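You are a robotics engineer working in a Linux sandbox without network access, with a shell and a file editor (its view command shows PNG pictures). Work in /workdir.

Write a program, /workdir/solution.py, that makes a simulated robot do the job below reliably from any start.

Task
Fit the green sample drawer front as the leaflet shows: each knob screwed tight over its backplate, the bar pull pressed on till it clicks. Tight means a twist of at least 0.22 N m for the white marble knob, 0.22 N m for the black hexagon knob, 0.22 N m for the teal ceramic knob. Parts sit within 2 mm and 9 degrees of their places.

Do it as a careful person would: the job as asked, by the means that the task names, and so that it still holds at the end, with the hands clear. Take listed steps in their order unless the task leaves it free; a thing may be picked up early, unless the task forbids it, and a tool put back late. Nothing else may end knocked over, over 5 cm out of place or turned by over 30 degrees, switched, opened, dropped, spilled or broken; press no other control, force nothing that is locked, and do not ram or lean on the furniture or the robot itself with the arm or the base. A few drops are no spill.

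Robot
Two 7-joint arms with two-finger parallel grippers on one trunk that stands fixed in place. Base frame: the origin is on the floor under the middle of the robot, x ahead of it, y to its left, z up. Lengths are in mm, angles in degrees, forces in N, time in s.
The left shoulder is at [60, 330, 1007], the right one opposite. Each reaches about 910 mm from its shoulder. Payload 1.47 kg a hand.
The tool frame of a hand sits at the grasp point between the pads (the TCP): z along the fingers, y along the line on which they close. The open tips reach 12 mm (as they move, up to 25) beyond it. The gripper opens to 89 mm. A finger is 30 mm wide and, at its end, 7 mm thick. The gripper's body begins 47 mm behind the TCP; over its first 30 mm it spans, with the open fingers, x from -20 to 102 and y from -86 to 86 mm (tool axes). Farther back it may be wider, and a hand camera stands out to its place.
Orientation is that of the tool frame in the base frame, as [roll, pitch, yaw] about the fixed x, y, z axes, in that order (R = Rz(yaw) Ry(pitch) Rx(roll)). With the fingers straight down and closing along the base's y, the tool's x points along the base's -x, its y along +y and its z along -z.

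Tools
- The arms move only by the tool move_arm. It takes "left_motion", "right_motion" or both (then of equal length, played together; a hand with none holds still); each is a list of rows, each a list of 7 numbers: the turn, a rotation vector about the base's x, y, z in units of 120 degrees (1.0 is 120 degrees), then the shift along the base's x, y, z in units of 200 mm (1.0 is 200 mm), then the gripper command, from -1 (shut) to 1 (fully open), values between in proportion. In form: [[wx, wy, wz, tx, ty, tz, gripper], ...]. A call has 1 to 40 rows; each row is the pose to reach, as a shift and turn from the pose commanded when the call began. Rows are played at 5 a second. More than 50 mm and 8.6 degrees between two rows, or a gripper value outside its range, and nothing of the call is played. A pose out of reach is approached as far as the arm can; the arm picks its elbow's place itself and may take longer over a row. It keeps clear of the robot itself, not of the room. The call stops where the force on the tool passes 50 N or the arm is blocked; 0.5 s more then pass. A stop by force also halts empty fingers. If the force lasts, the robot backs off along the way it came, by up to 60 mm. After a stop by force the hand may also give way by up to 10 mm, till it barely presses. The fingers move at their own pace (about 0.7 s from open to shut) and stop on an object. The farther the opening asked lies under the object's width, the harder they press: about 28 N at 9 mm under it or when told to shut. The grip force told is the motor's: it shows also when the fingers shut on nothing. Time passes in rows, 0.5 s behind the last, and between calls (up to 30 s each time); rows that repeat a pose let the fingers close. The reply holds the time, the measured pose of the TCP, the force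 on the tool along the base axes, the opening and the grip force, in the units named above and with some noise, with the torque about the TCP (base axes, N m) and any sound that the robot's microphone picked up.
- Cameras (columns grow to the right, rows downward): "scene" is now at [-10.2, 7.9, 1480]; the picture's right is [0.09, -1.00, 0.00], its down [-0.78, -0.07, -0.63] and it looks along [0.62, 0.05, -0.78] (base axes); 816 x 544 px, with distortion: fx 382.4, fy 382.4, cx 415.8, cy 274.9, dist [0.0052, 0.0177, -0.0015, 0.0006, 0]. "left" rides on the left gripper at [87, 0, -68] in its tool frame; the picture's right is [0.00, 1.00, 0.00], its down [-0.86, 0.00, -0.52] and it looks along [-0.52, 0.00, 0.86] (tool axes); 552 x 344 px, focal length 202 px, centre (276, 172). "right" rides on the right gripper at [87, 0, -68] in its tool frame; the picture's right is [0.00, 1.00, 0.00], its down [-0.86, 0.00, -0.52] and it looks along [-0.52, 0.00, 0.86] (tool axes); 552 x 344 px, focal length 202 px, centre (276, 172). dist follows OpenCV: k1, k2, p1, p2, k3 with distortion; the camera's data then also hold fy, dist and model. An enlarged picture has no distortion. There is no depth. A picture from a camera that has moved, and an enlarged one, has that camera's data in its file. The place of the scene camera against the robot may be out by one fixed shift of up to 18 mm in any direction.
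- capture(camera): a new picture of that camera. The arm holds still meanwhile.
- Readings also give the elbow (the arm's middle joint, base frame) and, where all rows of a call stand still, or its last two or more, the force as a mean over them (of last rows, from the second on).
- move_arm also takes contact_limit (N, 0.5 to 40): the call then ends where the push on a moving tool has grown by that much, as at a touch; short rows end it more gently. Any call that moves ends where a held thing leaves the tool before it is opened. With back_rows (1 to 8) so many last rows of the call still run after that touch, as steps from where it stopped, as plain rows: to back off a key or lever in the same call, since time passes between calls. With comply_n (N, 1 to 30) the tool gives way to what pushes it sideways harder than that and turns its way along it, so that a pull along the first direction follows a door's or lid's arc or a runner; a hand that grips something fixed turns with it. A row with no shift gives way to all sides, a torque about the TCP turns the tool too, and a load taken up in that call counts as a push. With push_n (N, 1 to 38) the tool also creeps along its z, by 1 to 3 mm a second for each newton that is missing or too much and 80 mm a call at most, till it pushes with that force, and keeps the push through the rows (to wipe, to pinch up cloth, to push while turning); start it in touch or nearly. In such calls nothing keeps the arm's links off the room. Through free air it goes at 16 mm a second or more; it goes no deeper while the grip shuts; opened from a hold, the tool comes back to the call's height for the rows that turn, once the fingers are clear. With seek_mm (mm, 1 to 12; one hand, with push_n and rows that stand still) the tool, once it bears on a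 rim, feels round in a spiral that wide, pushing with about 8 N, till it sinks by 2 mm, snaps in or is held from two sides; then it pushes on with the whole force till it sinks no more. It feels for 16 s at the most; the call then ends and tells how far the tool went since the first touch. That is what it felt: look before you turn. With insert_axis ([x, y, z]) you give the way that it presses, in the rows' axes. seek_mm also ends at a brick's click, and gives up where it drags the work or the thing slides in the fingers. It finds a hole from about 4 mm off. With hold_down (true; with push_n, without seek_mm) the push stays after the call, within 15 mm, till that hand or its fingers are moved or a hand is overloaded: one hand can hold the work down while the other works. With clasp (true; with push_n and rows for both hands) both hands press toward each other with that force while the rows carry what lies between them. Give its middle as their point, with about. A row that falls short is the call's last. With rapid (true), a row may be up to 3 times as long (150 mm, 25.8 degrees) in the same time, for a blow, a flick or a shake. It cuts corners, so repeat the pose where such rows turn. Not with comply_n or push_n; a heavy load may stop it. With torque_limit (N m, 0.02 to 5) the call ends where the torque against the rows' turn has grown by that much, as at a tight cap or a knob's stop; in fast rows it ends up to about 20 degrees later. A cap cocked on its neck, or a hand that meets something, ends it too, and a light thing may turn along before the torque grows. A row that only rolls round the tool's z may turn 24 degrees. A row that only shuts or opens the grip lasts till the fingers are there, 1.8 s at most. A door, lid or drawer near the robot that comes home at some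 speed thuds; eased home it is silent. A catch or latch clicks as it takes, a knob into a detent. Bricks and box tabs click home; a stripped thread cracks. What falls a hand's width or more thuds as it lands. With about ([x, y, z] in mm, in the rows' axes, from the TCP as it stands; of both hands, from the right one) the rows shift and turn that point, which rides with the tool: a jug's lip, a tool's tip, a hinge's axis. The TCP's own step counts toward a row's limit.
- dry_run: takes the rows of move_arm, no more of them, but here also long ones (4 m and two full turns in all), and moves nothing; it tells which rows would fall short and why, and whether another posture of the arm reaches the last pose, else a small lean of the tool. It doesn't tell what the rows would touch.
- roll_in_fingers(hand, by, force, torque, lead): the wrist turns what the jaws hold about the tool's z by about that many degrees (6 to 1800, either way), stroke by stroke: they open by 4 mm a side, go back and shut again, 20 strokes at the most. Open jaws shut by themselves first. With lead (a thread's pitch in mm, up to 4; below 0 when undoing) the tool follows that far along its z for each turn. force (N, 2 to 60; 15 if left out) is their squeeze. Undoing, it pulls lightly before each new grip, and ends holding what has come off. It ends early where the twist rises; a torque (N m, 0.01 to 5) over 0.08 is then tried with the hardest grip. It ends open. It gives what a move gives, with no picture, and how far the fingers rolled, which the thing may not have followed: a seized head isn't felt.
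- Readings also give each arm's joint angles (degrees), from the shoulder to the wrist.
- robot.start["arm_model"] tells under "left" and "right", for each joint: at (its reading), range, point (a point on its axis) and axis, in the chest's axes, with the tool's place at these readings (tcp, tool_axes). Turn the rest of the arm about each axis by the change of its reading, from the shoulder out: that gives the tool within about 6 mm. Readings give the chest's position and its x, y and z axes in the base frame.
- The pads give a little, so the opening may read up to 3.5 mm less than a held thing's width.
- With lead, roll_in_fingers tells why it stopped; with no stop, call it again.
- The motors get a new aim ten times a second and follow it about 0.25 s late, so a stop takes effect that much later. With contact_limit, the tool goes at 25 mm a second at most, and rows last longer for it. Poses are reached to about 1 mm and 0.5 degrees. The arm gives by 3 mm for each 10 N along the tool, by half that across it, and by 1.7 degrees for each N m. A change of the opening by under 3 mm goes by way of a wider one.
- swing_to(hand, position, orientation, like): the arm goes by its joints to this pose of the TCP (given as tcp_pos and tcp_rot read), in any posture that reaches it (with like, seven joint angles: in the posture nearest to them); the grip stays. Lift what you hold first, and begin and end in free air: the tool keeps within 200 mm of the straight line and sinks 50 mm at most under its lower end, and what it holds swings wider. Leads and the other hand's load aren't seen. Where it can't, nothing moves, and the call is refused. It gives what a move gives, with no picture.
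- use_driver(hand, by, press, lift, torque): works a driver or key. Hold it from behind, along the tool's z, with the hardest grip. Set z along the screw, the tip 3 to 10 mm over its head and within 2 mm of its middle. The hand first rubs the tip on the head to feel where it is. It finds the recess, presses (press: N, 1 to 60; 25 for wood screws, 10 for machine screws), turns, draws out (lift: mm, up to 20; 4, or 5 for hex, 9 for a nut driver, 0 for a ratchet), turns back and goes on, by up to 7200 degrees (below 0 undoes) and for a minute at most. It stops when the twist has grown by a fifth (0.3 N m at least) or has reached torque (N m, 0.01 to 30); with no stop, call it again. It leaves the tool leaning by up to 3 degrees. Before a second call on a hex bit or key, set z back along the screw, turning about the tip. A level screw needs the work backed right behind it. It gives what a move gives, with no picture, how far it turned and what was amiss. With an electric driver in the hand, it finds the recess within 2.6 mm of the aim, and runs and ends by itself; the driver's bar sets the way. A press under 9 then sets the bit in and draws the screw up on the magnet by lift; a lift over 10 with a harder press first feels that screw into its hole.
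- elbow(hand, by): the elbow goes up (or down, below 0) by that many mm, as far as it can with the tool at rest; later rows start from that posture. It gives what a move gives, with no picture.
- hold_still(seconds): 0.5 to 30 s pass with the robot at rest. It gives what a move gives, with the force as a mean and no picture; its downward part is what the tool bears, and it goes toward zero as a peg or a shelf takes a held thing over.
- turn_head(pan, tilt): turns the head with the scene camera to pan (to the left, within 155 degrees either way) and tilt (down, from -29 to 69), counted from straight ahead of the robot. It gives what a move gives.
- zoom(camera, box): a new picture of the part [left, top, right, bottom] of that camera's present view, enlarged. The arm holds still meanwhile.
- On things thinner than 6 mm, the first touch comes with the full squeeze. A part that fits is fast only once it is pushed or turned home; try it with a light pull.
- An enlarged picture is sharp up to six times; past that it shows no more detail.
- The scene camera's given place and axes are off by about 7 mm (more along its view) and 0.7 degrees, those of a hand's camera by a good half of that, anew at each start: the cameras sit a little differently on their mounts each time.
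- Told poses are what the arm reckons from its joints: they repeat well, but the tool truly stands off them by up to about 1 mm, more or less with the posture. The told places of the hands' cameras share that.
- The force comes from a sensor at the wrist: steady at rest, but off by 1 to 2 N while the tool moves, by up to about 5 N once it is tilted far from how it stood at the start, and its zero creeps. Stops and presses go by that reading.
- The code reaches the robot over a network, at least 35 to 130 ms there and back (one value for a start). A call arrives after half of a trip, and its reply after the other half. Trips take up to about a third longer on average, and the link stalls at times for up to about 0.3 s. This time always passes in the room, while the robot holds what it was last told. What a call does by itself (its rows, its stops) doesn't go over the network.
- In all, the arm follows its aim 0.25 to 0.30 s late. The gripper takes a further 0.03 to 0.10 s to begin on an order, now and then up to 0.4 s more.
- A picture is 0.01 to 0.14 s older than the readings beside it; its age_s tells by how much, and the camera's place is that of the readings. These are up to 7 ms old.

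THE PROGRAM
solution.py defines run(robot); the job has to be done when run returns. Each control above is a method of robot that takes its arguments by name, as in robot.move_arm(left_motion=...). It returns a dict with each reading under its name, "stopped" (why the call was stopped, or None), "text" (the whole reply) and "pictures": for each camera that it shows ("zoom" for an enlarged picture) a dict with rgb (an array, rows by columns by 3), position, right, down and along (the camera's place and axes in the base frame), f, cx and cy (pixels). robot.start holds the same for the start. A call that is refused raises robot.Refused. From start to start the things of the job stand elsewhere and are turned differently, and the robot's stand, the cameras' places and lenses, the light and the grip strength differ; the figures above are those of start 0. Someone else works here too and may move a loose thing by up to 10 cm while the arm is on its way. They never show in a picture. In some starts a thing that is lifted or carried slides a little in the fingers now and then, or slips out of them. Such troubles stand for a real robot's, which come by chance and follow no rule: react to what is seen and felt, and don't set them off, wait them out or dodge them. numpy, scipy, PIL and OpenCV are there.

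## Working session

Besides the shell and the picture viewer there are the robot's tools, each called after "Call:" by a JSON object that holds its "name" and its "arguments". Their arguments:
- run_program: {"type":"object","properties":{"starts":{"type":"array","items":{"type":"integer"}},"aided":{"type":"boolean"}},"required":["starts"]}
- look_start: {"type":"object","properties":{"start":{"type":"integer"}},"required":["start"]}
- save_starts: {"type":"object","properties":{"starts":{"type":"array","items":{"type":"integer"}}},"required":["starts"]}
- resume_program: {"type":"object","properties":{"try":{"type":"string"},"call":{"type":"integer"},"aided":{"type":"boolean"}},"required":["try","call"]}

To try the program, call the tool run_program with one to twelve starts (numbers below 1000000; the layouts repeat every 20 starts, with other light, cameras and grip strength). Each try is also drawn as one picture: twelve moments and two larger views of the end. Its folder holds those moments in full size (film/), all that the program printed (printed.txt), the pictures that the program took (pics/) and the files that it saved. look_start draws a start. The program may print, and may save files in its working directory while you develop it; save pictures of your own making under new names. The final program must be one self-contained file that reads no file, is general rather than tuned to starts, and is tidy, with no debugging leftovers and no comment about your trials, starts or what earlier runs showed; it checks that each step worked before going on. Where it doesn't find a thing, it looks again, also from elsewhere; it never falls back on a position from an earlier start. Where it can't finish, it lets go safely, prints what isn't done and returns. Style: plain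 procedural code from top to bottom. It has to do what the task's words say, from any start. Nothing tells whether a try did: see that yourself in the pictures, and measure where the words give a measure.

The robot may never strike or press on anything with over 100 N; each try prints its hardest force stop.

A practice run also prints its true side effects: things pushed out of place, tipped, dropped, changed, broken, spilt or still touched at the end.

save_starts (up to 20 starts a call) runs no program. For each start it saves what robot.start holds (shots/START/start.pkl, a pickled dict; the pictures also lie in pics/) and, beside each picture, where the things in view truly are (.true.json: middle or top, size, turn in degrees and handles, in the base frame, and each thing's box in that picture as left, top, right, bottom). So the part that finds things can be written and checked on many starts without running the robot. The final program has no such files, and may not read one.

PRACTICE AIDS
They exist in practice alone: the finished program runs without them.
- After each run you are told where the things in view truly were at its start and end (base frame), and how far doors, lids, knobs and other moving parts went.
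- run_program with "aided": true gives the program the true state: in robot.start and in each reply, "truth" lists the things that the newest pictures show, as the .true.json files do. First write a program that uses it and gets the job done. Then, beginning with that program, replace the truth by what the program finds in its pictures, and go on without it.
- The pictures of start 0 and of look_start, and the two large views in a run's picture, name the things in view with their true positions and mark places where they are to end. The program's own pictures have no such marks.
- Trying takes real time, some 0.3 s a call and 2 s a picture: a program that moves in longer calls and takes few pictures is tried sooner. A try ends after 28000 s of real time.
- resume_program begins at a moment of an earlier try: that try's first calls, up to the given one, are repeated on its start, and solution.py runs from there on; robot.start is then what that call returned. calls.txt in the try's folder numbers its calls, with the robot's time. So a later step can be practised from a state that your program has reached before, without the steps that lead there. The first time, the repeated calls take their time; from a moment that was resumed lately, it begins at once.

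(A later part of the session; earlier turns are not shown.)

```bash
cd /workdir; cat src/b_vision.py
```

```text
# ---------------------------------------------------------------- pictures

# Share of red, share of blue, their spread, and the range of brightness, where the table's is 1.
MATERIALS = {
    'brass': (0.445, 0.185, 0.045, 0.15, 1.5),
    'copper': (0.525, 0.18, 0.05, 0.12, 1.2),
    'nickel': (0.34, 0.325, 0.04, 0.2, 1.6),
    'white': (0.345, 0.323, 0.035, 0.36, 1.7),
    'black': (0.355, 0.305, 0.05, 0.0, 0.36),
    'teal': (0.22, 0.37, 0.09, 0.05, 1.2),
    'wood': (0.42, 0.235, 0.055, 0.4, 1.3),
}
FAINT, CLEAR = 0.28, 0.5                # scores of a match that is worth a closer look, and of a sure one


def table_colour(picture):
    """The colour that the grey table has in a wide picture of this camera."""
    rows, columns = picture['rgb'].shape[:2]
    pixels = picture['rgb'][rows // 5:-rows // 5:2, columns // 8:-columns // 8:2].reshape(-1, 3).astype(float)
    light = pixels.mean(1)
    grey = (np.ptp(pixels, axis=1) < 0.3 * light) & (light > np.percentile(light, 40))
    return np.median(pixels[grey] if grey.any() else pixels, axis=0)


def make_view(picture, white, mount=np.eye(4)):
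    """A colour-balanced picture with its camera's pose; mount corrects the told pose."""
    pose = shift(*picture['position'])
    axes = np.array([picture['right'], picture['down'], picture['along']], float).T
    pose[:3, :3] = Rotation.from_matrix(axes).as_matrix()
    return dict(pose=pose @ mount, f=picture['f'], centre=np.array([picture['cx'], picture['cy']]) - 0.5,
                image=(picture['rgb'] / white).astype(np.float32),
                covered=np.zeros(picture['rgb'].shape[:2], np.uint8))


def project(view, points):
    local = (np.asarray(points, float) - view['pose'][:3, 3]) @ view['pose'][:3, :3]
    return view['f'] * local[..., :2] / np.maximum(local[..., 2:], 1) + view['centre']


def on_level(view, pixels, z):
    """Where the rays of these pixels meet the height z."""
    flat = (np.asarray(pixels, float) - view['centre']) / view['f']
    rays = np.concatenate([flat, np.ones_like(flat[..., :1])], -1) @ view['pose'][:3, :3].T
    eye = view['pose'][:3, 3]
    return eye + rays * (z - eye[2]) / np.minimum(rays[..., 2:], -1e-3)


def in_picture(view, pixels, margin=3):
    return ((pixels > margin) & (pixels < np.array(view['image'].shape[1::-1]) - 1 - margin)).all(-1)


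def cover(view, corners):
    """A copy of the view in which no part is sought where this convex solid shows."""
    hull = cv2.convexHull(project(view, corners).clip(-5000, 5000).astype(np.int32))
    return dict(view, covered=cv2.fillConvexPoly(view['covered'].copy(), hull, 1))


def sample(image, pixels):
    """The values of an image at a two-dimensional array of pixel positions."""
    pixels = pixels.astype(np.float32)
    return cv2.remap(image, pixels[..., 0], pixels[..., 1], cv2.INTER_LINEAR, borderMode=cv2.BORDER_REPLICATE)


def blur(image, sigma):
    return cv2.GaussianBlur(image, (0, 0), sigma)


def likeness(image, material):
    """How much each pixel looks like the material, from 0 to 1."""
    red, blue, spread, dark, bright = MATERIALS[material]
    light = image.mean(-1)
    shares = (image + 0.01) / (3 * light[..., None] + 0.03)
    hue = np.exp(-0.5 * (np.hypot(shares[..., 0] - red, shares[..., 2] - blue) / spread) ** 4)
    return hue * np.clip(1 + (light - dark) / 0.1, 0, 1) * np.clip(1 + (bright - light) / 0.15, 0, 1)


def edge_tensor(image, sigma):
    """The products xx, xy and yy of the colour gradients. Hue counts for more than shade."""
    light = image.mean(2, keepdims=True)
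    features = blur(np.dstack([np.log(light + 0.15), 2.5 * (image - light) / (light + 0.25)]), sigma)
    dx, dy = (cv2.Sobel(features, cv2.CV_32F, *order, scale=1 / 8) for order in ((1, 0), (0, 1)))
    return np.dstack([(dx * dx).sum(2), (dx * dy).sum(2), (dy * dy).sum(2)])


def across(view, points, tangents):
    """The pixels of points on edges, and the unit normals of the edges in the picture."""
    pixels = project(view, points)
    normals = (project(view, points + 0.1 * tangents) - pixels)[:, ::-1] * (1, -1)
    return pixels, normals / (np.linalg.norm(normals, axis=1, keepdims=True) + 1e-9)


def along_loop(loop, step):
    """Evenly spaced points on a closed line, with their directions."""
    sides = np.roll(loop, -1, 0) - loop
    lengths = np.linalg.norm(sides, axis=1) + 1e-9
    ends = np.cumsum(lengths)
    places = np.arange(step / 2, ends[-1], step)
    k = np.searchsorted(ends, places)
    directions = sides[k] / lengths[k, None]
    return loop[k] + directions * (places - ends[k] + lengths[k])[:, None], directions


# ---------------------------------------------------------------- the drawer front and the cameras

def patches(mask):
    """The convex outlines of the patches in a mask, largest first."""
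    mask = cv2.morphologyEx(mask.astype(np.uint8), cv2.MORPH_CLOSE, np.ones((7, 7), np.uint8))
    contours = cv2.findContours(mask, cv2.RETR_EXTERNAL, cv2.CHAIN_APPROX_SIMPLE)[0]
    return [cv2.convexHull(c)[:, 0] for c in sorted(contours, key=cv2.contourArea, reverse=True)[:12]]


def green_patches(view):
    image = blur(view['image'], 1.2)
    return patches((image[..., 1] > 1.13 * image[..., 0]) & (image.mean(2) < 0.45))


def rectangle(view, patch, z):
    """The rectangle round a patch at the height z: its pose, with y along it, and its half sizes."""
    centre, sizes, yaw = cv2.minAreaRect(on_level(view, patch, z)[:, :2].astype(np.float32))
    return shift(*centre, z) @ turn(z=wrap(yaw + 90 * (sizes[0] > sizes[1]), 180)), np.sort(sizes) / 2


def guess_front(view):
    """A rough pose of the drawer front from its green patch, whose size tells the distance."""
    eye = view['pose'][:3, 3]
    for patch in green_patches(view)[:3]:
        pose, (short, long) = rectangle(view, patch, eye[2] - 1000)
        if 1.5 * short < long < 2.4 * short and 125 < long < 450:
            return shift(*(pose[:3, 3] - eye) * (FRONT[1] / long - 1)) @ pose
    return None


def find_rack(views, front):
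    """The pose of the wooden rack's foot, or None."""
    table = front[2, 3] - FRONT_HEIGHT
    for view in views:
        view = cover(view, apply(front, np.vstack(FRONT_TOPS) * (1.05, 1.03, 1)))
        for patch in patches((likeness(blur(view['image'], 1.2), 'wood') > 0.5) & (view['covered'] == 0))[:4]:
            pose, sizes = rectangle(view, patch, table + 4)
            if abs(sizes - RACK).max() < 8:
                return shift(z=-4) @ pose
    return None


def find_leaflet(views, front):
    """The pose of the leaflet's foot, from the two dark pictures at its lower edge, or None."""
    table = front[2, 3] - FRONT_HEIGHT
    for view in views:
        moments = [cv2.moments(patch) for patch in green_patches(view)]
        spots = [(m['m10'] / m['m00'], m['m01'] / m['m00']) for m in moments if 2500 < m['m00'] < 20000]
        for pair in itertools.permutations(spots, 2):
            right, left = (on_level(view, spot, table + z) for spot, z in zip(pair, LEAFLET_PICTURES[:, 2]))
            printed = LEAFLET_PICTURES[1] - LEAFLET_PICTURES[0]
            yaw = np.degrees(np.arctan2(*(left - right)[1::-1]) - np.arctan2(*printed[1::-1]))
            if abs(np.linalg.norm(left - right) - np.linalg.norm(printed)) < 12 and abs(wrap(yaw)) < 70:
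                return shift(*(left + right) / 2) @ turn(z=yaw) @ shift(*-LEAFLET_PICTURES.mean(0))
    return None


def gold_ridges(view):
    image = view['image']
    gold = image[..., 0] - 0.5 * image[..., 2]
    return np.maximum(blur(gold, 0.9) - blur(gold, 2.5), 0) * (blur(image[..., 1] - image[..., 0], 4) > 0.02)


def border_points():
    corners = np.array([(1, 1, 0), (-1, 1, 0), (-1, -1, 0), (1, -1, 0)]) * np.append(BORDER, 0)
    return along_loop(corners, 5.0)


def snap_front(view, front):
    """The shift of the drawer front, up to 30 mm, that lays its border best on the picture."""
    ridges = blur(np.minimum(gold_ridges(view), 0.06), 1.5)
    shifts = block(*[np.arange(-30, 31, 3.0)] * 3)
    pixels = project(view, apply(front, border_points()[0][::2]) + shifts[:, None])
    return shift(*shifts[(sample(ridges, pixels) * in_picture(view, pixels)).sum(1).argmax()]) @ front


def fit_border(views, front, front_play, mount_play, reaches=(14, 8, 4, 2, 2)):
    """Fits the front's pose and the camera's mount to the gold border in these views.

    The plays tell how far each may be off: x, y, z and yaw; three shifts and three turns.
    Returns both, or None if the border isn't there."""
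    points, tangents = border_points()
    plays = np.array([*front_play, *mount_play], float)
    ridges = [gold_ridges(view) for view in views]

    def unpack(values):
        mount = shift(*values[4:7]) @ turn(*values[7:])
        return (shift(*values[:3]) @ front @ turn(z=values[3]), mount,
                [dict(view, pose=view['pose'] @ mount) for view in views])

    def misses(scaled):
        pose, _, corrected = unpack(scaled * plays)
        return np.concatenate([((project(view, apply(pose, points[good])) - found) * normals).sum(1)
                               for view, (good, found, normals) in zip(corrected, matches)] + [0.5 * scaled])

    scaled = np.zeros(10)
    for reach in reaches:
        pose, _, corrected = unpack(scaled * plays)
        steps = np.linspace(-reach, reach, 20 * reach + 1)
        matches = []
        for view, ridge in zip(corrected, ridges):
            pixels, normals = across(view, apply(pose, points), tangents @ pose[:3, :3].T)
            values = sample(ridge, pixels[:, None] + steps[:, None] * normals[:, None])
            best = ndimage.gaussian_filter1d(values, 5).argmax(1)
            good = (values.max(1) > 0.025) & (abs(steps[best]) < reach) & in_picture(view, pixels, 5)
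            matches.append((good, (pixels + steps[best, None] * normals)[good], normals[good]))
        fit = least_squares(misses, scaled, loss='soft_l1', f_scale=0.3, max_nfev=30)
        scaled = fit.x
    if (abs(fit.fun) < 0.7).sum() < 50 * len(views):
        return None
    return unpack(scaled * plays)[:2]


# ---------------------------------------------------------------- finding parts

def outline(part, pose, eye, step):
    """Points on the edges of a part that show from the eye, and their directions."""
    eye = apply(inverse(pose), eye)
    basis = np.linalg.svd(eye[None])[2]
    loops = []
    for k, (_, corners) in enumerate(part['solids']):
        rays = (corners - eye) @ basis.T
        hull = cv2.convexHull((rays[:, 1:] / rays[:, :1]).astype(np.float32), returnPoints=False)
        points, directions = along_loop(corners[hull[:, 0]], step)
        shown = np.ones(len(points), bool)
        for faces in part['faces'][:k] + part['faces'][k + 1:]:
            slopes = (eye - points) @ faces[:, :3].T + 1e-9
            meets = (0.15 - points @ faces[:, :3].T - faces[:, 3]) / slopes
            shown &= np.where(slopes < 0, meets, 0).max(1).clip(0) > np.where(slopes > 0, meets, 1).min(1)
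        loops.append((points[shown], directions[shown]))
    loops += [along_loop(line, step) for line in (part['lines'] if eye[2] > 0 else part['lines'][:1])]
    points, directions = (np.vstack(column) for column in zip(*loops))
    return apply(pose, points), directions @ pose[:3, :3].T


def paint(part, pose, eye, to_pixels, shape):
    """A mask for each material of a part as it shows from the eye."""
    canvas = np.zeros(shape, np.uint8)
    materials = sorted({material for material, _ in part['solids']})
    solids = [(material, apply(pose, corners)) for material, corners in part['solids']]
    for material, corners in sorted(solids, key=lambda solid: -np.linalg.norm(solid[1].mean(0) - eye)):
        hull = cv2.convexHull(to_pixels(corners).round().astype(np.int32))
        cv2.fillConvexPoly(canvas, hull, materials.index(material) + 1)
    return {material: canvas == k + 1 for k, material in enumerate(materials)}


def middle(part, pose):
    return apply(pose, (0, 0, part['height'] / 2))


def resting(part, attitude, x, y, level):
    """The pose of a part in this attitude whose middle is over (x, y) and which lies on the level."""
    centre = middle(part, attitude)
    return shift(x - centre[0], y - centre[1], level - apply(attitude, part['corners'])[:, 2].min()) @ attitude


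def attitudes(part, tilts, leans=(0,)):
    """The ways in which a part can lie at these tilts and leans, in steps fine enough for a search."""
    found = []
    for tilt, lean in itertools.product(tilts, leans):
        step = (6 if part['radius'] > 30 else 15) * (2 if lean else 1)
        yaws = range(0, 360 if tilt % 180 else part['period'] or 1, step)
        found += [turn(z=side) @ turn(y=lean) @ turn(z=yaw - side) @ turn(y=tilt)
                  for yaw in yaws for side in range(0, 360 if lean else 1, 45)]
    return found


def match_tile(view, part, ways, x, y, level, half):
    """For each attitude, the best place of a part within a square on one level, with its score."""
    cell = 1.25
    eye = view['pose'][:3, 3]
    z = level + min(part['height'] / 2, 14)
    body = int((part['radius'] + part['height'] * 0.6 + 4) / cell)
    span = int(half / cell) + 1
    grid = np.arange(-body - span, body + span + 1) * cell
    pixels = project(view, np.dstack([*np.meshgrid(x + grid, y + grid), np.full((len(grid),) * 2, z)]))
    inside = in_picture(view, pixels) & (sample(view['covered'], pixels) == 0)
    if not inside[body:-body, body:-body].any():
        return []
    image = sample(blur(view['image'], max(0.3, 0.4 * cell * view['f'] / np.linalg.norm(eye - (x, y, z)))), pixels)
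    xx, xy, yy = blur(edge_tensor(image, 0.5), 0.7).transpose(2, 0, 1)
    edges = np.dstack([xx - yy, 2 * xy]) * (inside / (xx + yy + 0.035 ** 2))[..., None]
    materials = sorted({material for material, _ in part['solids']})
    layers = np.dstack([edges] + [likeness(image, m) * inside for m in materials]).astype(np.float32)
    evidence = blur(layers[..., 2:].max(2), 3) * blur(np.hypot(layers[..., 0], layers[..., 1]), 6)
    if evidence[body:-body, body:-body].max() < 0.04:
        return []

    def to_cells(points):
        return ((eye + (points - eye) * (z - eye[2]) / (points[:, 2:] - eye[2]))[:, :2] - (x, y)) / cell + body

    found = []
    for attitude in ways:
        pose = resting(part, attitude, x, y, level)
        points, directions = outline(part, pose, eye, 1.5)
        cells = to_cells(points)
        angles = 2 * np.arctan2(*(to_cells(points + directions) - cells).T[::-1])
        columns, rows = cells.round().astype(int).clip(0, 2 * body).T
        template = np.zeros((2 * body + 1, 2 * body + 1, layers.shape[2]), np.float32)
        np.add.at(template[..., :2], (rows, columns), -np.c_[np.cos(angles), np.sin(angles)] / len(points))
        masks = np.dstack(list(paint(part, pose, eye, to_cells, template.shape[:2]).values()))
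        template[..., 2:] = masks / masks.sum()
        _, score, _, (column, row) = cv2.minMaxLoc(cv2.matchTemplate(layers, template, cv2.TM_CCORR))
        found.append((score, shift((column - span) * cell, (row - span) * cell) @ pose))
    return found


def refine(view, part, pose, play, axes=np.eye(3)):
    """Fits a part's outline to the edges in a picture. Returns a score from 0 to 1 and the pose.

    play tells how far the given pose may be off: three shifts and three turns in the given axes."""
    if 'edges' not in view:
        view['edges'] = edge_tensor(view['image'], 1.0)
    eye, start, centre = view['pose'][:3, 3], pose, middle(part, pose)
    scale = view['f'] / max((centre - eye) @ view['pose'][:3, 2], 20)
    values = np.zeros(6)
    for reach in (4.0, 3.0, 2.2, 1.5, 1.0, 0.8, 0.8, 0.8):
        points, directions = outline(part, pose, eye, 1.0)
        pixels, normals = across(view, points, directions)
        steps = np.linspace(-1, 1, 41) * max(reach * scale, 1.5)
        xx, xy, yy = sample(view['edges'], pixels[:, None] + steps[:, None] * normals[:, None]).transpose(2, 0, 1)
        nx, ny = normals.T[:, :, None]
        strength = np.sqrt(np.maximum(2 * (xx * nx * nx + 2 * xy * nx * ny + yy * ny * ny) - 1.3 * (xx + yy), 0))
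        peaks = (strength[:, 1:-1] >= strength[:, :-2]) & (strength[:, 1:-1] > strength[:, 2:])
        clarity = strength[:, 1:-1] / (strength[:, 1:-1] + 0.025) * peaks
        best = (clarity * np.exp(-(steps[1:-1] / steps[-1]) ** 2)).argmax(1)
        shown = in_picture(view, pixels)
        weights = clarity[np.arange(len(best)), best] * shown
        pulls = np.stack([((project(view, points + e) - pixels) * normals).sum(1) for e in np.eye(3)], 1)
        jacobian = np.c_[pulls @ axes, np.radians(np.cross(points - middle(part, pose), pulls) @ axes)] * play
        gaps = steps[best + 1] + jacobian @ values
        for _ in range(4):
            near = 1 / (1 + ((gaps - jacobian @ values) / (0.35 * steps[-1])) ** 2)
            weighted = jacobian.T * weights ** 2 * near / (0.35 * steps[-1]) ** 2 / 4
            values = np.linalg.solve(weighted @ jacobian + np.eye(6), weighted @ gaps)
        offset = values * play
        pose = shift(*(centre + axes @ offset[:3])) @ turn(*axes @ offset[3:]) @ shift(*-centre) @ start
    close = np.exp(-((gaps - jacobian @ values) / max(0.8 * scale, 1.3)) ** 2)
    score = (np.clip((weights - 0.15) / 0.4, 0, 1) * close).mean()
    masks = paint(part, pose, eye, lambda corners: project(view, corners), view['image'].shape[:2])
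    area = sum(mask.sum() for mask in masks.values()) + 1
    for material, mask in masks.items():
        if mask.any():
            score *= min(1, 0.02 + 1.25 * likeness(view['image'][mask], material).mean()) ** np.sqrt(mask.sum() / area)
    return score, pose


def trust(pose):
    """In doubt, a part is taken to be upright."""
    return 1 if tilt_of(pose) < 45 else 0.87


def best_of(matches):
    return max(matches, key=lambda match: match[0], default=(0.0, None))


def search(view, part, ways, spots):
    """The best match of a part in one of these attitudes and squares (x, y, level, half size):
    its score and pose."""
    found = sorted((match for spot in spots for match in match_tile(view, part, ways, *spot)),
                   key=lambda match: -match[0])
    tried = []
    for score, pose in found:
        if len(tried) < 8 and score > 0.75 and all(not alike(part, pose, other, 4, 20) for _, other in tried):
            flat = abs(pose[2, 2]) > 0.99
            tried.append(refine(view, part, pose, (5, 5, 0.5, 3, 3, 10) if flat else (5, 5, 2, 12, 12, 12)))
    return best_of((score * trust(pose), pose) for score, pose in tried)


def offsets(part, pose, other):
    """How far a part's two poses lie apart: the shift of its foot, the tilt and the turn."""
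    between = inverse(other) @ pose
    return between[:3, 3], tilt_of(between), wrap(yaw_of(between), part['period']) if part['period'] else 0.0


def alike(part, pose, other, distance, angle):
    gap, tilt, yaw = offsets(part, pose, other)
    return np.linalg.norm(gap) < distance and tilt < angle and abs(yaw) < angle
```

```bash
cd /workdir; cat src/c_robot.py
```

```text
# ---------------------------------------------------------------- the robot

# A hand's pose is kept here with its z toward the wrist and its x toward the camera, so that an
# unturned pose has the fingers straight down.
FLIP = turn(x=180)
SIDES = {'left': 1, 'right': -1}
SHOULDER = np.array([60.0, 330.0, 1007.0])
WRIST, REACH = 245.0, 722.5             # the wrist behind the grasp point, and its reach from the shoulder
FULL_OPENING = 89.0
PARKED = np.array([340.0, 430.0, 1120.0])
LOOK_HEIGHT = 55.0
STRIPS = (0, 380, -380)                 # of the table, from the middle of the drawer front
MOST_TRIES = 30                         # for each part


class Unfinished(Exception):
    """The job cannot go on."""


def call(job, control, **arguments):
    reply = getattr(job['robot'], control)(**arguments)
    job['readings'].update(reply)
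    return reply


def hand_pose(job, hand):
    pose = shift(*job['readings'][hand + '_tcp_pos'])
    pose[:3, :3] = Rotation.from_euler('xyz', job['readings'][hand + '_tcp_rot'], degrees=True).as_matrix()
    return pose @ FLIP


def tip_length(opening):
    """How far the fingertips reach past the grasp point."""
    return np.interp(opening, (0, 15, 25, 35, 45, 55, 70, 89), (24.8, 25.2, 25, 24.4, 23.5, 22.1, 18.6, 12))


def open_width(width):
    return min(width + (14 if width > 38 else 18), FULL_OPENING)


def bearing(hand, pose):
    return np.degrees(np.arctan2(pose[1, 3] - SIDES[hand] * SHOULDER[1], pose[0, 3] - SHOULDER[0]))


def turn_vector(pose):
    return Rotation.from_matrix(pose[:3, :3]).as_rotvec(degrees=True)


def way(hand, start, end, step, turn_step=7.0):
    """Poses on the straight way between two; the hand turns through the side away from the shoulder."""
    ends = []
    for pose in (start, end):
        yaw = bearing(hand, pose) + wrap(yaw_of(pose) - bearing(hand, pose))
        ends.append(np.r_[pose[:3, 3], yaw, turn_vector(turn(z=-yaw) @ pose)])
    change = ends[1] - ends[0]
    count = int(max(np.linalg.norm(change[:3]) / step, np.linalg.norm(change[3:]) / turn_step)) + 1
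    return [shift(*v[:3]) @ turn(z=v[3]) @ turn(*v[4:]) for v in np.linspace(*ends, count + 1)[1:]]


def rows_for(job, hand, poses):
    start = hand_pose(job, hand)
    grip = job['opening'][hand] / FULL_OPENING * 2 - 1
    rows = [[*turn_vector(pose @ inverse(start)) / 120, *(pose - start)[:3, 3] / 200, grip] for pose in poses]
    return {hand + '_motion': np.array(rows).tolist()}


def move(job, hand, target, step=40.0, **options):
    """Moves a hand straight to a pose. Returns why it was stopped, or None."""
    poses = way(hand, hand_pose(job, hand), target, step)
    for chunk in np.array_split(poses, (len(poses) - 1) // 24 + 1):
        stopped = call(job, 'move_arm', **rows_for(job, hand, chunk), **options)['stopped']
        if stopped:
            return stopped
    return None


def stand(job, hand, rows, **options):
    return call(job, 'move_arm', **rows_for(job, hand, [hand_pose(job, hand)] * rows), **options)


def set_fingers(job, hand, opening):
    job['opening'][hand] = opening
    if abs(job['readings'][hand + '_opening'] - opening) > 1.5:
        stand(job, hand, 3)


def rise(job, hand, by):
    return move(job, hand, shift(z=by) @ hand_pose(job, hand), 15)


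def strain(hand, pose):
    """How awkward a pose is for an arm; infinite where it is out of the question."""
    shoulder = SHOULDER * (1, SIDES[hand], 1)
    distance = np.linalg.norm(apply(pose, (0, 0, WRIST)) - shoulder)
    yaw = wrap(yaw_of(pose) - bearing(hand, pose))
    pitch, roll = np.degrees([np.arctan2(-pose[2, 0], pose[2, 2]), np.arcsin(np.clip(pose[2, 1], -1, 1))])
    if not (280 < distance < REACH and abs(yaw) < 160 and -71 < pitch < 37 and abs(roll) < 32):
        return np.inf
    return (pitch / 15) ** 2 + (roll / 8) ** 2 + (yaw / 70) ** 2 + (max(distance - 660, 0) / 30) ** 2


def can_follow(job, hand, stations):
    """Whether the arm can go through these poses from where it is."""
    stations = [hand_pose(job, hand)] + stations
    poses = [pose for leg in zip(stations, stations[1:]) for pose in way(hand, *leg, 300, 45)]
    return 'fall short' not in job['robot'].dry_run(**rows_for(job, hand, poses))['text']


def swing_home(job, hand):
    """Takes an arm by its joints to its parking place, in a posture that suits work on the table."""
    goal = dict(hand=hand, position=(PARKED * (1, SIDES[hand], 1)).tolist(), orientation=[180.0, 0.0, 0.0])
    try:
        call(job, 'swing_to', like=[-20, -20, 0, 110, 0, 90, -20 * SIDES[hand]], **goal)
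    except job['robot'].Refused:
        call(job, 'swing_to', **goal)


def park(job, hand):
    place = shift(*PARKED * (1, SIDES[hand], 1))
    if np.linalg.norm((hand_pose(job, hand) - place)[:3, 3]) > 30:
        rise(job, hand, max(0, job['table'] + 150 - hand_pose(job, hand)[2, 3]))
        travel(job, hand, place)


def use_hand(job, hand):
    park(job, 'left' if hand == 'right' else 'right')


# ---------------------------------------------------------------- keeping clear of things

MAP_CORNER, MAP_CELL, MAP_SHAPE = np.array([100.0, -900.0]), 1.0, (1800, 1100)


def leaflet_slice(job, height, margin):
    """The corners of the leaflet and its stand at one height."""
    near = height * np.tan(np.radians(LEAFLET_LEAN)) - margin
    side = LEAFLET_HALF_WIDTH + margin
    return apply(job['leaflet'], block((near, LEAFLET_DEPTH), (-side, side), (height,)))


def relief(job, margin, *without):
    """A map of how high things stand on the table, each widened by the margin."""
    solids = [apply(job['front']['scene'], top) for top in FRONT_TOPS]
    solids += [apply(pose, corners) for name, pose in job['poses'].items() if name not in without
               for _, corners in PARTS[name]['solids']]
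    if job['rack'] is not None:
        solids += [apply(job['rack'], top) for top in RACK_TOPS]
    if job['leaflet'] is not None:
        solids += [leaflet_slice(job, height, 8) for height in np.arange(5, LEAFLET_HEIGHT + 10, 8)]
    heights = np.full(MAP_SHAPE, job['table'], np.float32)
    for corners in sorted(solids, key=lambda corners: corners[:, 2].max()):
        cells = ((corners[:, :2] - MAP_CORNER) / MAP_CELL).round().astype(np.int32)
        cv2.fillConvexPoly(heights, cv2.convexHull(cells), corners[:, 2].max())
    size = 2 * int(margin / MAP_CELL) + 1
    return cv2.dilate(heights, cv2.getStructuringElement(cv2.MORPH_ELLIPSE, (size, size)))


def height_at(heights, points):
    cells = ((points[..., :2] - MAP_CORNER) / MAP_CELL).round().astype(int).clip(0, np.array(MAP_SHAPE[::-1]) - 1)
    return heights[cells[..., 1], cells[..., 0]]


def clearance(heights, pose, points):
    points = apply(pose, points)
    return (points[:, 2] - height_at(heights, points)).min()


def filled(xs, ys, zs, step):
    return block(*[np.linspace(low, high, int((high - low) / step) + 2) for low, high in (xs, ys, zs)])


@functools.lru_cache(None)
def hand_shape(narrow, wide):
    """Points that fill a hand whose fingers move between two openings."""
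    tip = -tip_length(narrow)
    half = np.vstack([filled((-15, 15), (narrow / 2, wide / 2 + 7), (tip, tip + 17), 6),
                      filled((-15, 15), (narrow / 2, wide / 2 + 16), (tip + 17, tip + 47), 10),
                      filled((-20, 20), (0, wide / 2 + 42), (tip + 47, 77), 16),
                      filled((20, 104), (0, 28), (47, 120), 20),
                      filled((-50, 50), (0, 50), (85, 300), 30)])
    return np.vstack([half, half * (1, -1, 1)])


@functools.lru_cache(None)
def part_shape(name):
    """The corners of a part, and points on the lines between some of them."""
    corners = [c[::max(1, len(c) // 25)] for _, c in PARTS[name]['solids']]
    between = [a + (a[::-1] - a) * share for a in corners for share in np.arange(0.1, 0.55, 0.1)]
    return np.vstack([PARTS[name]['corners'], *between])


def travel(job, hand, target):
    """Takes a hand to a pose over all that is in the way. A load is carried low and slowly."""
    name, held = job['held'].get(hand, (None, None))
    opening = round(job['readings'][hand + '_opening'])
    shape = hand_shape(opening, opening)
    if name:
        shape = np.vstack([shape, apply(held, part_shape(name))])
    heights = np.maximum(relief(job, 10, name), job['table'] + TALLEST_PART)
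    start = hand_pose(job, hand)
    safe = max(pose[2, 3] - clearance(heights, pose, shape) for pose in [start] + way(hand, start, target, 8))
    safe += 7 if name else 15
    for station in [shift(z=max(0, safe - pose[2, 3])) @ pose for pose in (start, target)] + [target]:
        if np.abs(station - hand_pose(job, hand)).max() > 1.0 or station is target:
            stopped = move(job, hand, station, 18 if name else 40)
            if stopped or (name and not holds(job, hand)):
                return False
    return np.linalg.norm((hand_pose(job, hand) - target)[:3, 3]) < 4


def holds(job, hand):
    return job['readings'][hand + '_opening'] > 8


# ---------------------------------------------------------------- looking

def take_view(job, camera):
    """A wide picture of a camera. The first one also tells its colour cast and where it sits."""
    picture = call(job, 'capture', camera=camera)['pictures'][camera]
    if camera not in job['cameras']:
        view = make_view(picture, 1.0)
        carrier = hand_pose(job, camera) if camera in SIDES else np.eye(4)
        job['cameras'][camera] = dict(view, pose=inverse(carrier) @ view['pose'], mount=np.eye(4),
                                      white=table_colour(picture))
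    return make_view(picture, job['cameras'][camera]['white'], job['cameras'][camera]['mount'])


def zoom_view(job, camera, point, half):
    """An enlarged picture that shows at least this much to all sides of a point."""
    lens = job['cameras'][camera]
    carrier = hand_pose(job, camera) if camera in SIDES else np.eye(4)
    wide = dict(lens, pose=carrier @ lens['pose'] @ lens['mount'])
    size = np.array(lens['image'].shape[1::-1], float)
    depth = max(apply(inverse(wide['pose']), point)[2], 30)
    reach = size * np.clip(half * lens['f'] / depth / size[1], 1 / 12, 0.49)
    centre = np.clip(project(wide, point), reach, size - reach)
    picture = call(job, 'zoom', camera=camera, box=[*map(float, centre - reach), *map(float, centre + reach)])
    return make_view(picture['pictures']['zoom'], lens['white'], lens['mount'])


def find_front(job):
    """Finds the drawer front with the head, which then stays as it is. Returns a close view of it."""
    for pan, tilt in ((0, 48), (25, 52), (-25, 52), (0, 62), (0, 35)):
        call(job, 'turn_head', pan=pan, tilt=tilt)
        job['cameras'].pop('scene', None)
        front = guess_front(take_view(job, 'scene'))
        if front is not None:
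            view = zoom_view(job, 'scene', front[:3, 3], 220)
            fit = fit_border([view], snap_front(view, front), (20, 20, 20, 5), [1e-3] * 6)
            if fit:
                job['front']['scene'], job['table'] = fit[0], fit[0][2, 3] - FRONT_HEIGHT
                job['leaflet'] = find_leaflet(table_views(job), fit[0])
                return view
    raise Unfinished('the drawer front was not found')


def feel_front(job, hand, front):
    """The height of the drawer front's face, by a light touch of the shut fingertips."""
    spot = front @ shift(-35, SIDES[hand] * STUD_Y, tip_length(0))
    set_fingers(job, hand, 0)
    travel(job, hand, shift(z=22) @ spot)
    touched = move(job, hand, shift(z=-20) @ spot, 2.5, contact_limit=3)
    rise(job, hand, 4)
    touched = touched and move(job, hand, shift(z=-8) @ hand_pose(job, hand), 0.6, contact_limit=2)
    height = hand_pose(job, hand)[2, 3] - tip_length(0)
    rise(job, hand, 50)
    return height if touched else None


def calibrate_hand(job, hand):
    """Finds how a hand's camera is mounted and where that arm has the drawer front."""
    use_hand(job, hand)
    side, front = SIDES[hand], job['front']['scene']
    for height in (115, 145):
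        views = []
        set_fingers(job, hand, FULL_OPENING)
        for x, y, z, yaw in ((-60, 30, 0, 0), (-60, 30, 0, -100), (-30, 150, -15, -90),
                             (-30, 150, -15, 0), (-90, 150, -30, 60), (-90, 30, -30, 60)):
            travel(job, hand, front @ shift(x, side * y, height + z) @ turn(z=side * yaw))
            views.append(take_view(job, hand))
        fit = fit_border(views, snap_front(views[0], front), (20, 20, 20, 3), (0.3, 0.3, 0.3, 0.7, 0.7, 0.7))
        face = fit and feel_front(job, hand, fit[0])
        fit = face and fit_border(views, shift(z=face - fit[0][2, 3]) @ fit[0], (20, 20, 1e-3, 3),
                                  (5, 5, 5, 0.7, 0.7, 0.7))
        if fit:
            job['front'][hand], job['cameras'][hand]['mount'] = fit
            return
    raise Unfinished(f'the {hand} hand could not make out the drawer front')


def calibrate_head(job, view, front):
    """Corrects the scene camera's place so that it has the drawer front where a hand found it."""
    correction = front @ inverse(job['front']['scene'])
    mount = inverse(view['pose']) @ correction @ view['pose']
    fit = fit_border([dict(view, pose=view['pose'] @ mount)], front, [1e-3] * 4, (10, 10, 10, 0.7, 0.7, 0.7))
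    job['cameras']['scene']['mount'] = mount @ fit[1] if fit else mount
    job['front']['scene'], job['table'] = front, front[2, 3] - FRONT_HEIGHT
    if job['leaflet'] is not None:
        job['leaflet'] = correction @ job['leaflet']


def table_views(job, x=40):
    """Three views of the head across the table: its middle, its left and its right."""
    return [zoom_view(job, 'scene', apply(job['front']['scene'], (x, y, 0)), 240) for y in STRIPS]


def heights_near(job, heights, point, half):
    """The heights in a square round a point, as far as a part may come to lie on them."""
    found = height_at(heights, point + filled((-half, half), (-half, half), (0, 0), 3))
    return np.where(found < job['table'] + FRONT_HEIGHT + 7, found, job['table'])


def settle(heights, part, pose, eye):
    """Slides a part along the line of sight until it lies on what is under its middle."""
    sight = middle(part, pose) - eye
    for drop in np.arange(-FRONT_HEIGHT - 2, FRONT_HEIGHT + 2):
        moved = shift(*sight * drop / -sight[2]) @ pose
        if apply(moved, part['corners'])[:, 2].min() < height_at(heights, middle(part, moved)) + 0.5:
            return moved
    return pose


def scan(job, view, name, tilts, centres, half):
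    """The best match of a part in squares around these points. The leaflet's pictures are left out,
    and so are places that have misled twice."""
    part, heights, misleading = PARTS[name], relief(job, 4, *PARTS), job['misleading'][name]
    if job['leaflet'] is not None:
        side = LEAFLET_HALF_WIDTH + 3
        view = cover(view, apply(job['leaflet'] @ turn(y=LEAFLET_LEAN), block((0,), (-side, side), (45, 300))))
    for place, other in itertools.combinations(misleading, 2):
        if np.linalg.norm(place - other) < 25:
            view = cover(view, place + block(*[(-15, 15)] * 3))
    spots = [(*centre[:2], heights_near(job, heights, centre, half).mean(), half) for centre in centres]
    score, pose = search(view, part, attitudes(part, tilts), spots)
    return score, settle(heights, part, pose, view['pose'][:3, 3]) if score else None


def still_to_fit(job):
    return [name for name in PARTS if name not in job['fitted']]


def survey(job):
    """Looks over the table with the head and notes roughly where each loose part lies."""
    for hand in SIDES:
        park(job, hand)
    front, views = job['front']['scene'], functools.lru_cache(None)(functools.partial(table_views, job))
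    for thing, pose in (('leaflet', find_leaflet(views(40), front)), ('rack', find_rack(views(40), front))):
        job[thing] = job[thing] if pose is None else pose
    far, near = ([apply(front, block(xs, (y - 95, y + 95), (0,))) for y in STRIPS] for xs in ((-100, 90, 280), (-280,)))
    for name in still_to_fit(job):
        part, last = PARTS[name], job['poses'].pop(name, None)
        rounds = [(40, part['rests'][:1], far, 95), (40, part['rests'][1:], far, 95), (-230, part['rests'], near, 95)]
        if last is not None:
            tilts = part['rests'][:1] if part['kind'] == 'plate' else part['rests']
            rounds.insert(0, (40, tilts, [[middle(part, last)]] * 3, 40))
        best = (FAINT, None)
        for x, tilts, strips, half in rounds:
            best = best_of([best] + [scan(job, view, name, tilts, strip, half) for view, strip in zip(views(x), strips)])
            if best[0] > CLEAR:
                break
        if best[1] is not None:
            job['poses'][name] = best[1]


def sweep(job, name):
    """Looks for a part from above with the hands' cameras, all over the table."""
    front, heights, best = job['front']['scene'], relief(job, 20), (FAINT, None)
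    for hand, y, x in itertools.product(SIDES, (90, 290, 490), (-200, -20, 160)):
        aim = front @ shift(x, SIDES[hand] * y)
        stations = [aim @ turn(z=yaw) @ turn(y=-lean) @ shift(0, 0, 130) for yaw in (0, -50, 50) for lean in (25, 40)]
        stations = [station for station in stations if strain(hand, station) < np.inf
                    and clearance(heights, station, hand_shape(FULL_OPENING, FULL_OPENING)) > 20]
        if stations and best[0] < CLEAR:
            use_hand(job, hand)
            set_fingers(job, hand, FULL_OPENING)
            travel(job, hand, stations[0])
            centres = apply(aim, block((-110, 0, 110), (-110, 0, 110), (0,)))
            best = best_of([best, scan(job, take_view(job, hand), name, PARTS[name]['rests'], centres, 56)])
    if best[1] is not None:
        job['poses'][name] = best[1]


def locate(job, name):
    """Looks for a part with the head, then with the hands, then once more where it was given up."""
    for look in (survey, functools.partial(sweep, name=name), survey):
        look(job)
        if name in job['poses']:
            return
        if look is not survey:
            job['misleading'][name] = []
    raise Unfinished(f'the {name} is nowhere to be seen')


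def setbacks_near(job, pose):
    """How often something has gone wrong with a hand close to this pose."""
    return sum(np.linalg.norm((pose - other)[:3, 3]) < 30 and np.linalg.norm(turn_vector(pose @ inverse(other))) < 35
               for other in job['setbacks'])


def measure(job, view, name):
    """The score and the pose of a part near its noted place, however it lies there."""
    part, expected, heights = PARTS[name], job['poses'][name], relief(job, 0, name)
    centre = middle(part, expected)
    levels, counts = np.unique(heights_near(job, heights, centre, 45), return_counts=True)
    spots = [(*centre[:2], level, 30) for level in levels[counts > 0.03 * counts.sum()]]
    matches = []
    for leans in ((0,), part['leans']):
        found = search(view, part, attitudes(part, part['rests'], leans), spots)
        for start in [expected] + [found[1]] * (found[1] is not None):
            score, pose = refine(view, part, start, (5, 5, 6, 15, 15, 15))
            borne = abs(clearance(heights, pose, part_shape(name))) < 2.5
            matches += [found, (score * trust(pose) * (0.97 if borne else 0.85), pose)]
        if best_of(matches)[0] > (0.85 if part['kind'] == 'plate' else 0.65):
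            break
    return best_of(matches)


def look_at(job, hands, name):
    """Measures a part from close by with the camera of one of these hands. Returns that hand, or
    None if the part isn't where it was thought to be."""
    part, heights, stations = PARTS[name], relief(job, 10), []
    centre = middle(part, job['poses'][name])
    for hand, yaw, lean, back, up in itertools.product(hands, range(-120, 121, 30), (0, 15, 30, 45), (0, 35), (75, 115)):
        station = shift(*centre) @ turn(z=yaw) @ turn(y=-lean) @ shift(-back, 0, up + 0.3 * part['radius'])
        if clearance(heights, station, hand_shape(FULL_OPENING, FULL_OPENING)) > 15:
            cost = strain(hand, station) + back / 30 + up / 20 + 4 * setbacks_near(job, station)
            stations.append((cost, hand, station))
    cost, hand, station = min(stations, key=lambda entry: entry[0], default=(np.inf, None, None))
    if cost < np.inf:
        use_hand(job, hand)
        set_fingers(job, hand, FULL_OPENING)
        travel(job, hand, station)
        score, pose = measure(job, zoom_view(job, hand, centre, part['radius'] + 30), name)
        if score > CLEAR:
            job['poses'][name] = pose
            return hand
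        job['setbacks'].append(station)
    job['misleading'][name].append(centre)
    return None


def look_in_hand(job, hand):
    """Measures how the part has shifted and turned between the fingers, if it can be made out."""
    name, held = job['held'][hand]
    part, tool = PARTS[name], hand_pose(job, hand)
    view = zoom_view(job, hand, middle(part, tool @ held), part['radius'] + 8)
    best = (0.9 * CLEAR, tool @ held)
    for x, z in ((0, 0), (0, -4), (-5, 0), (5, 0), (0, -8)):
        best = best_of([best, refine(view, part, tool @ shift(x, 0, z) @ held, (3, 0.4, 2, 1.5, 4, 1.5), tool[:3, :3])])
        if best[0] > 0.75:
            break
    seen = inverse(tool) @ best[1]
    job['held'][hand] = name, shift(y=(middle(part, held) - middle(part, seen))[1]) @ seen
```

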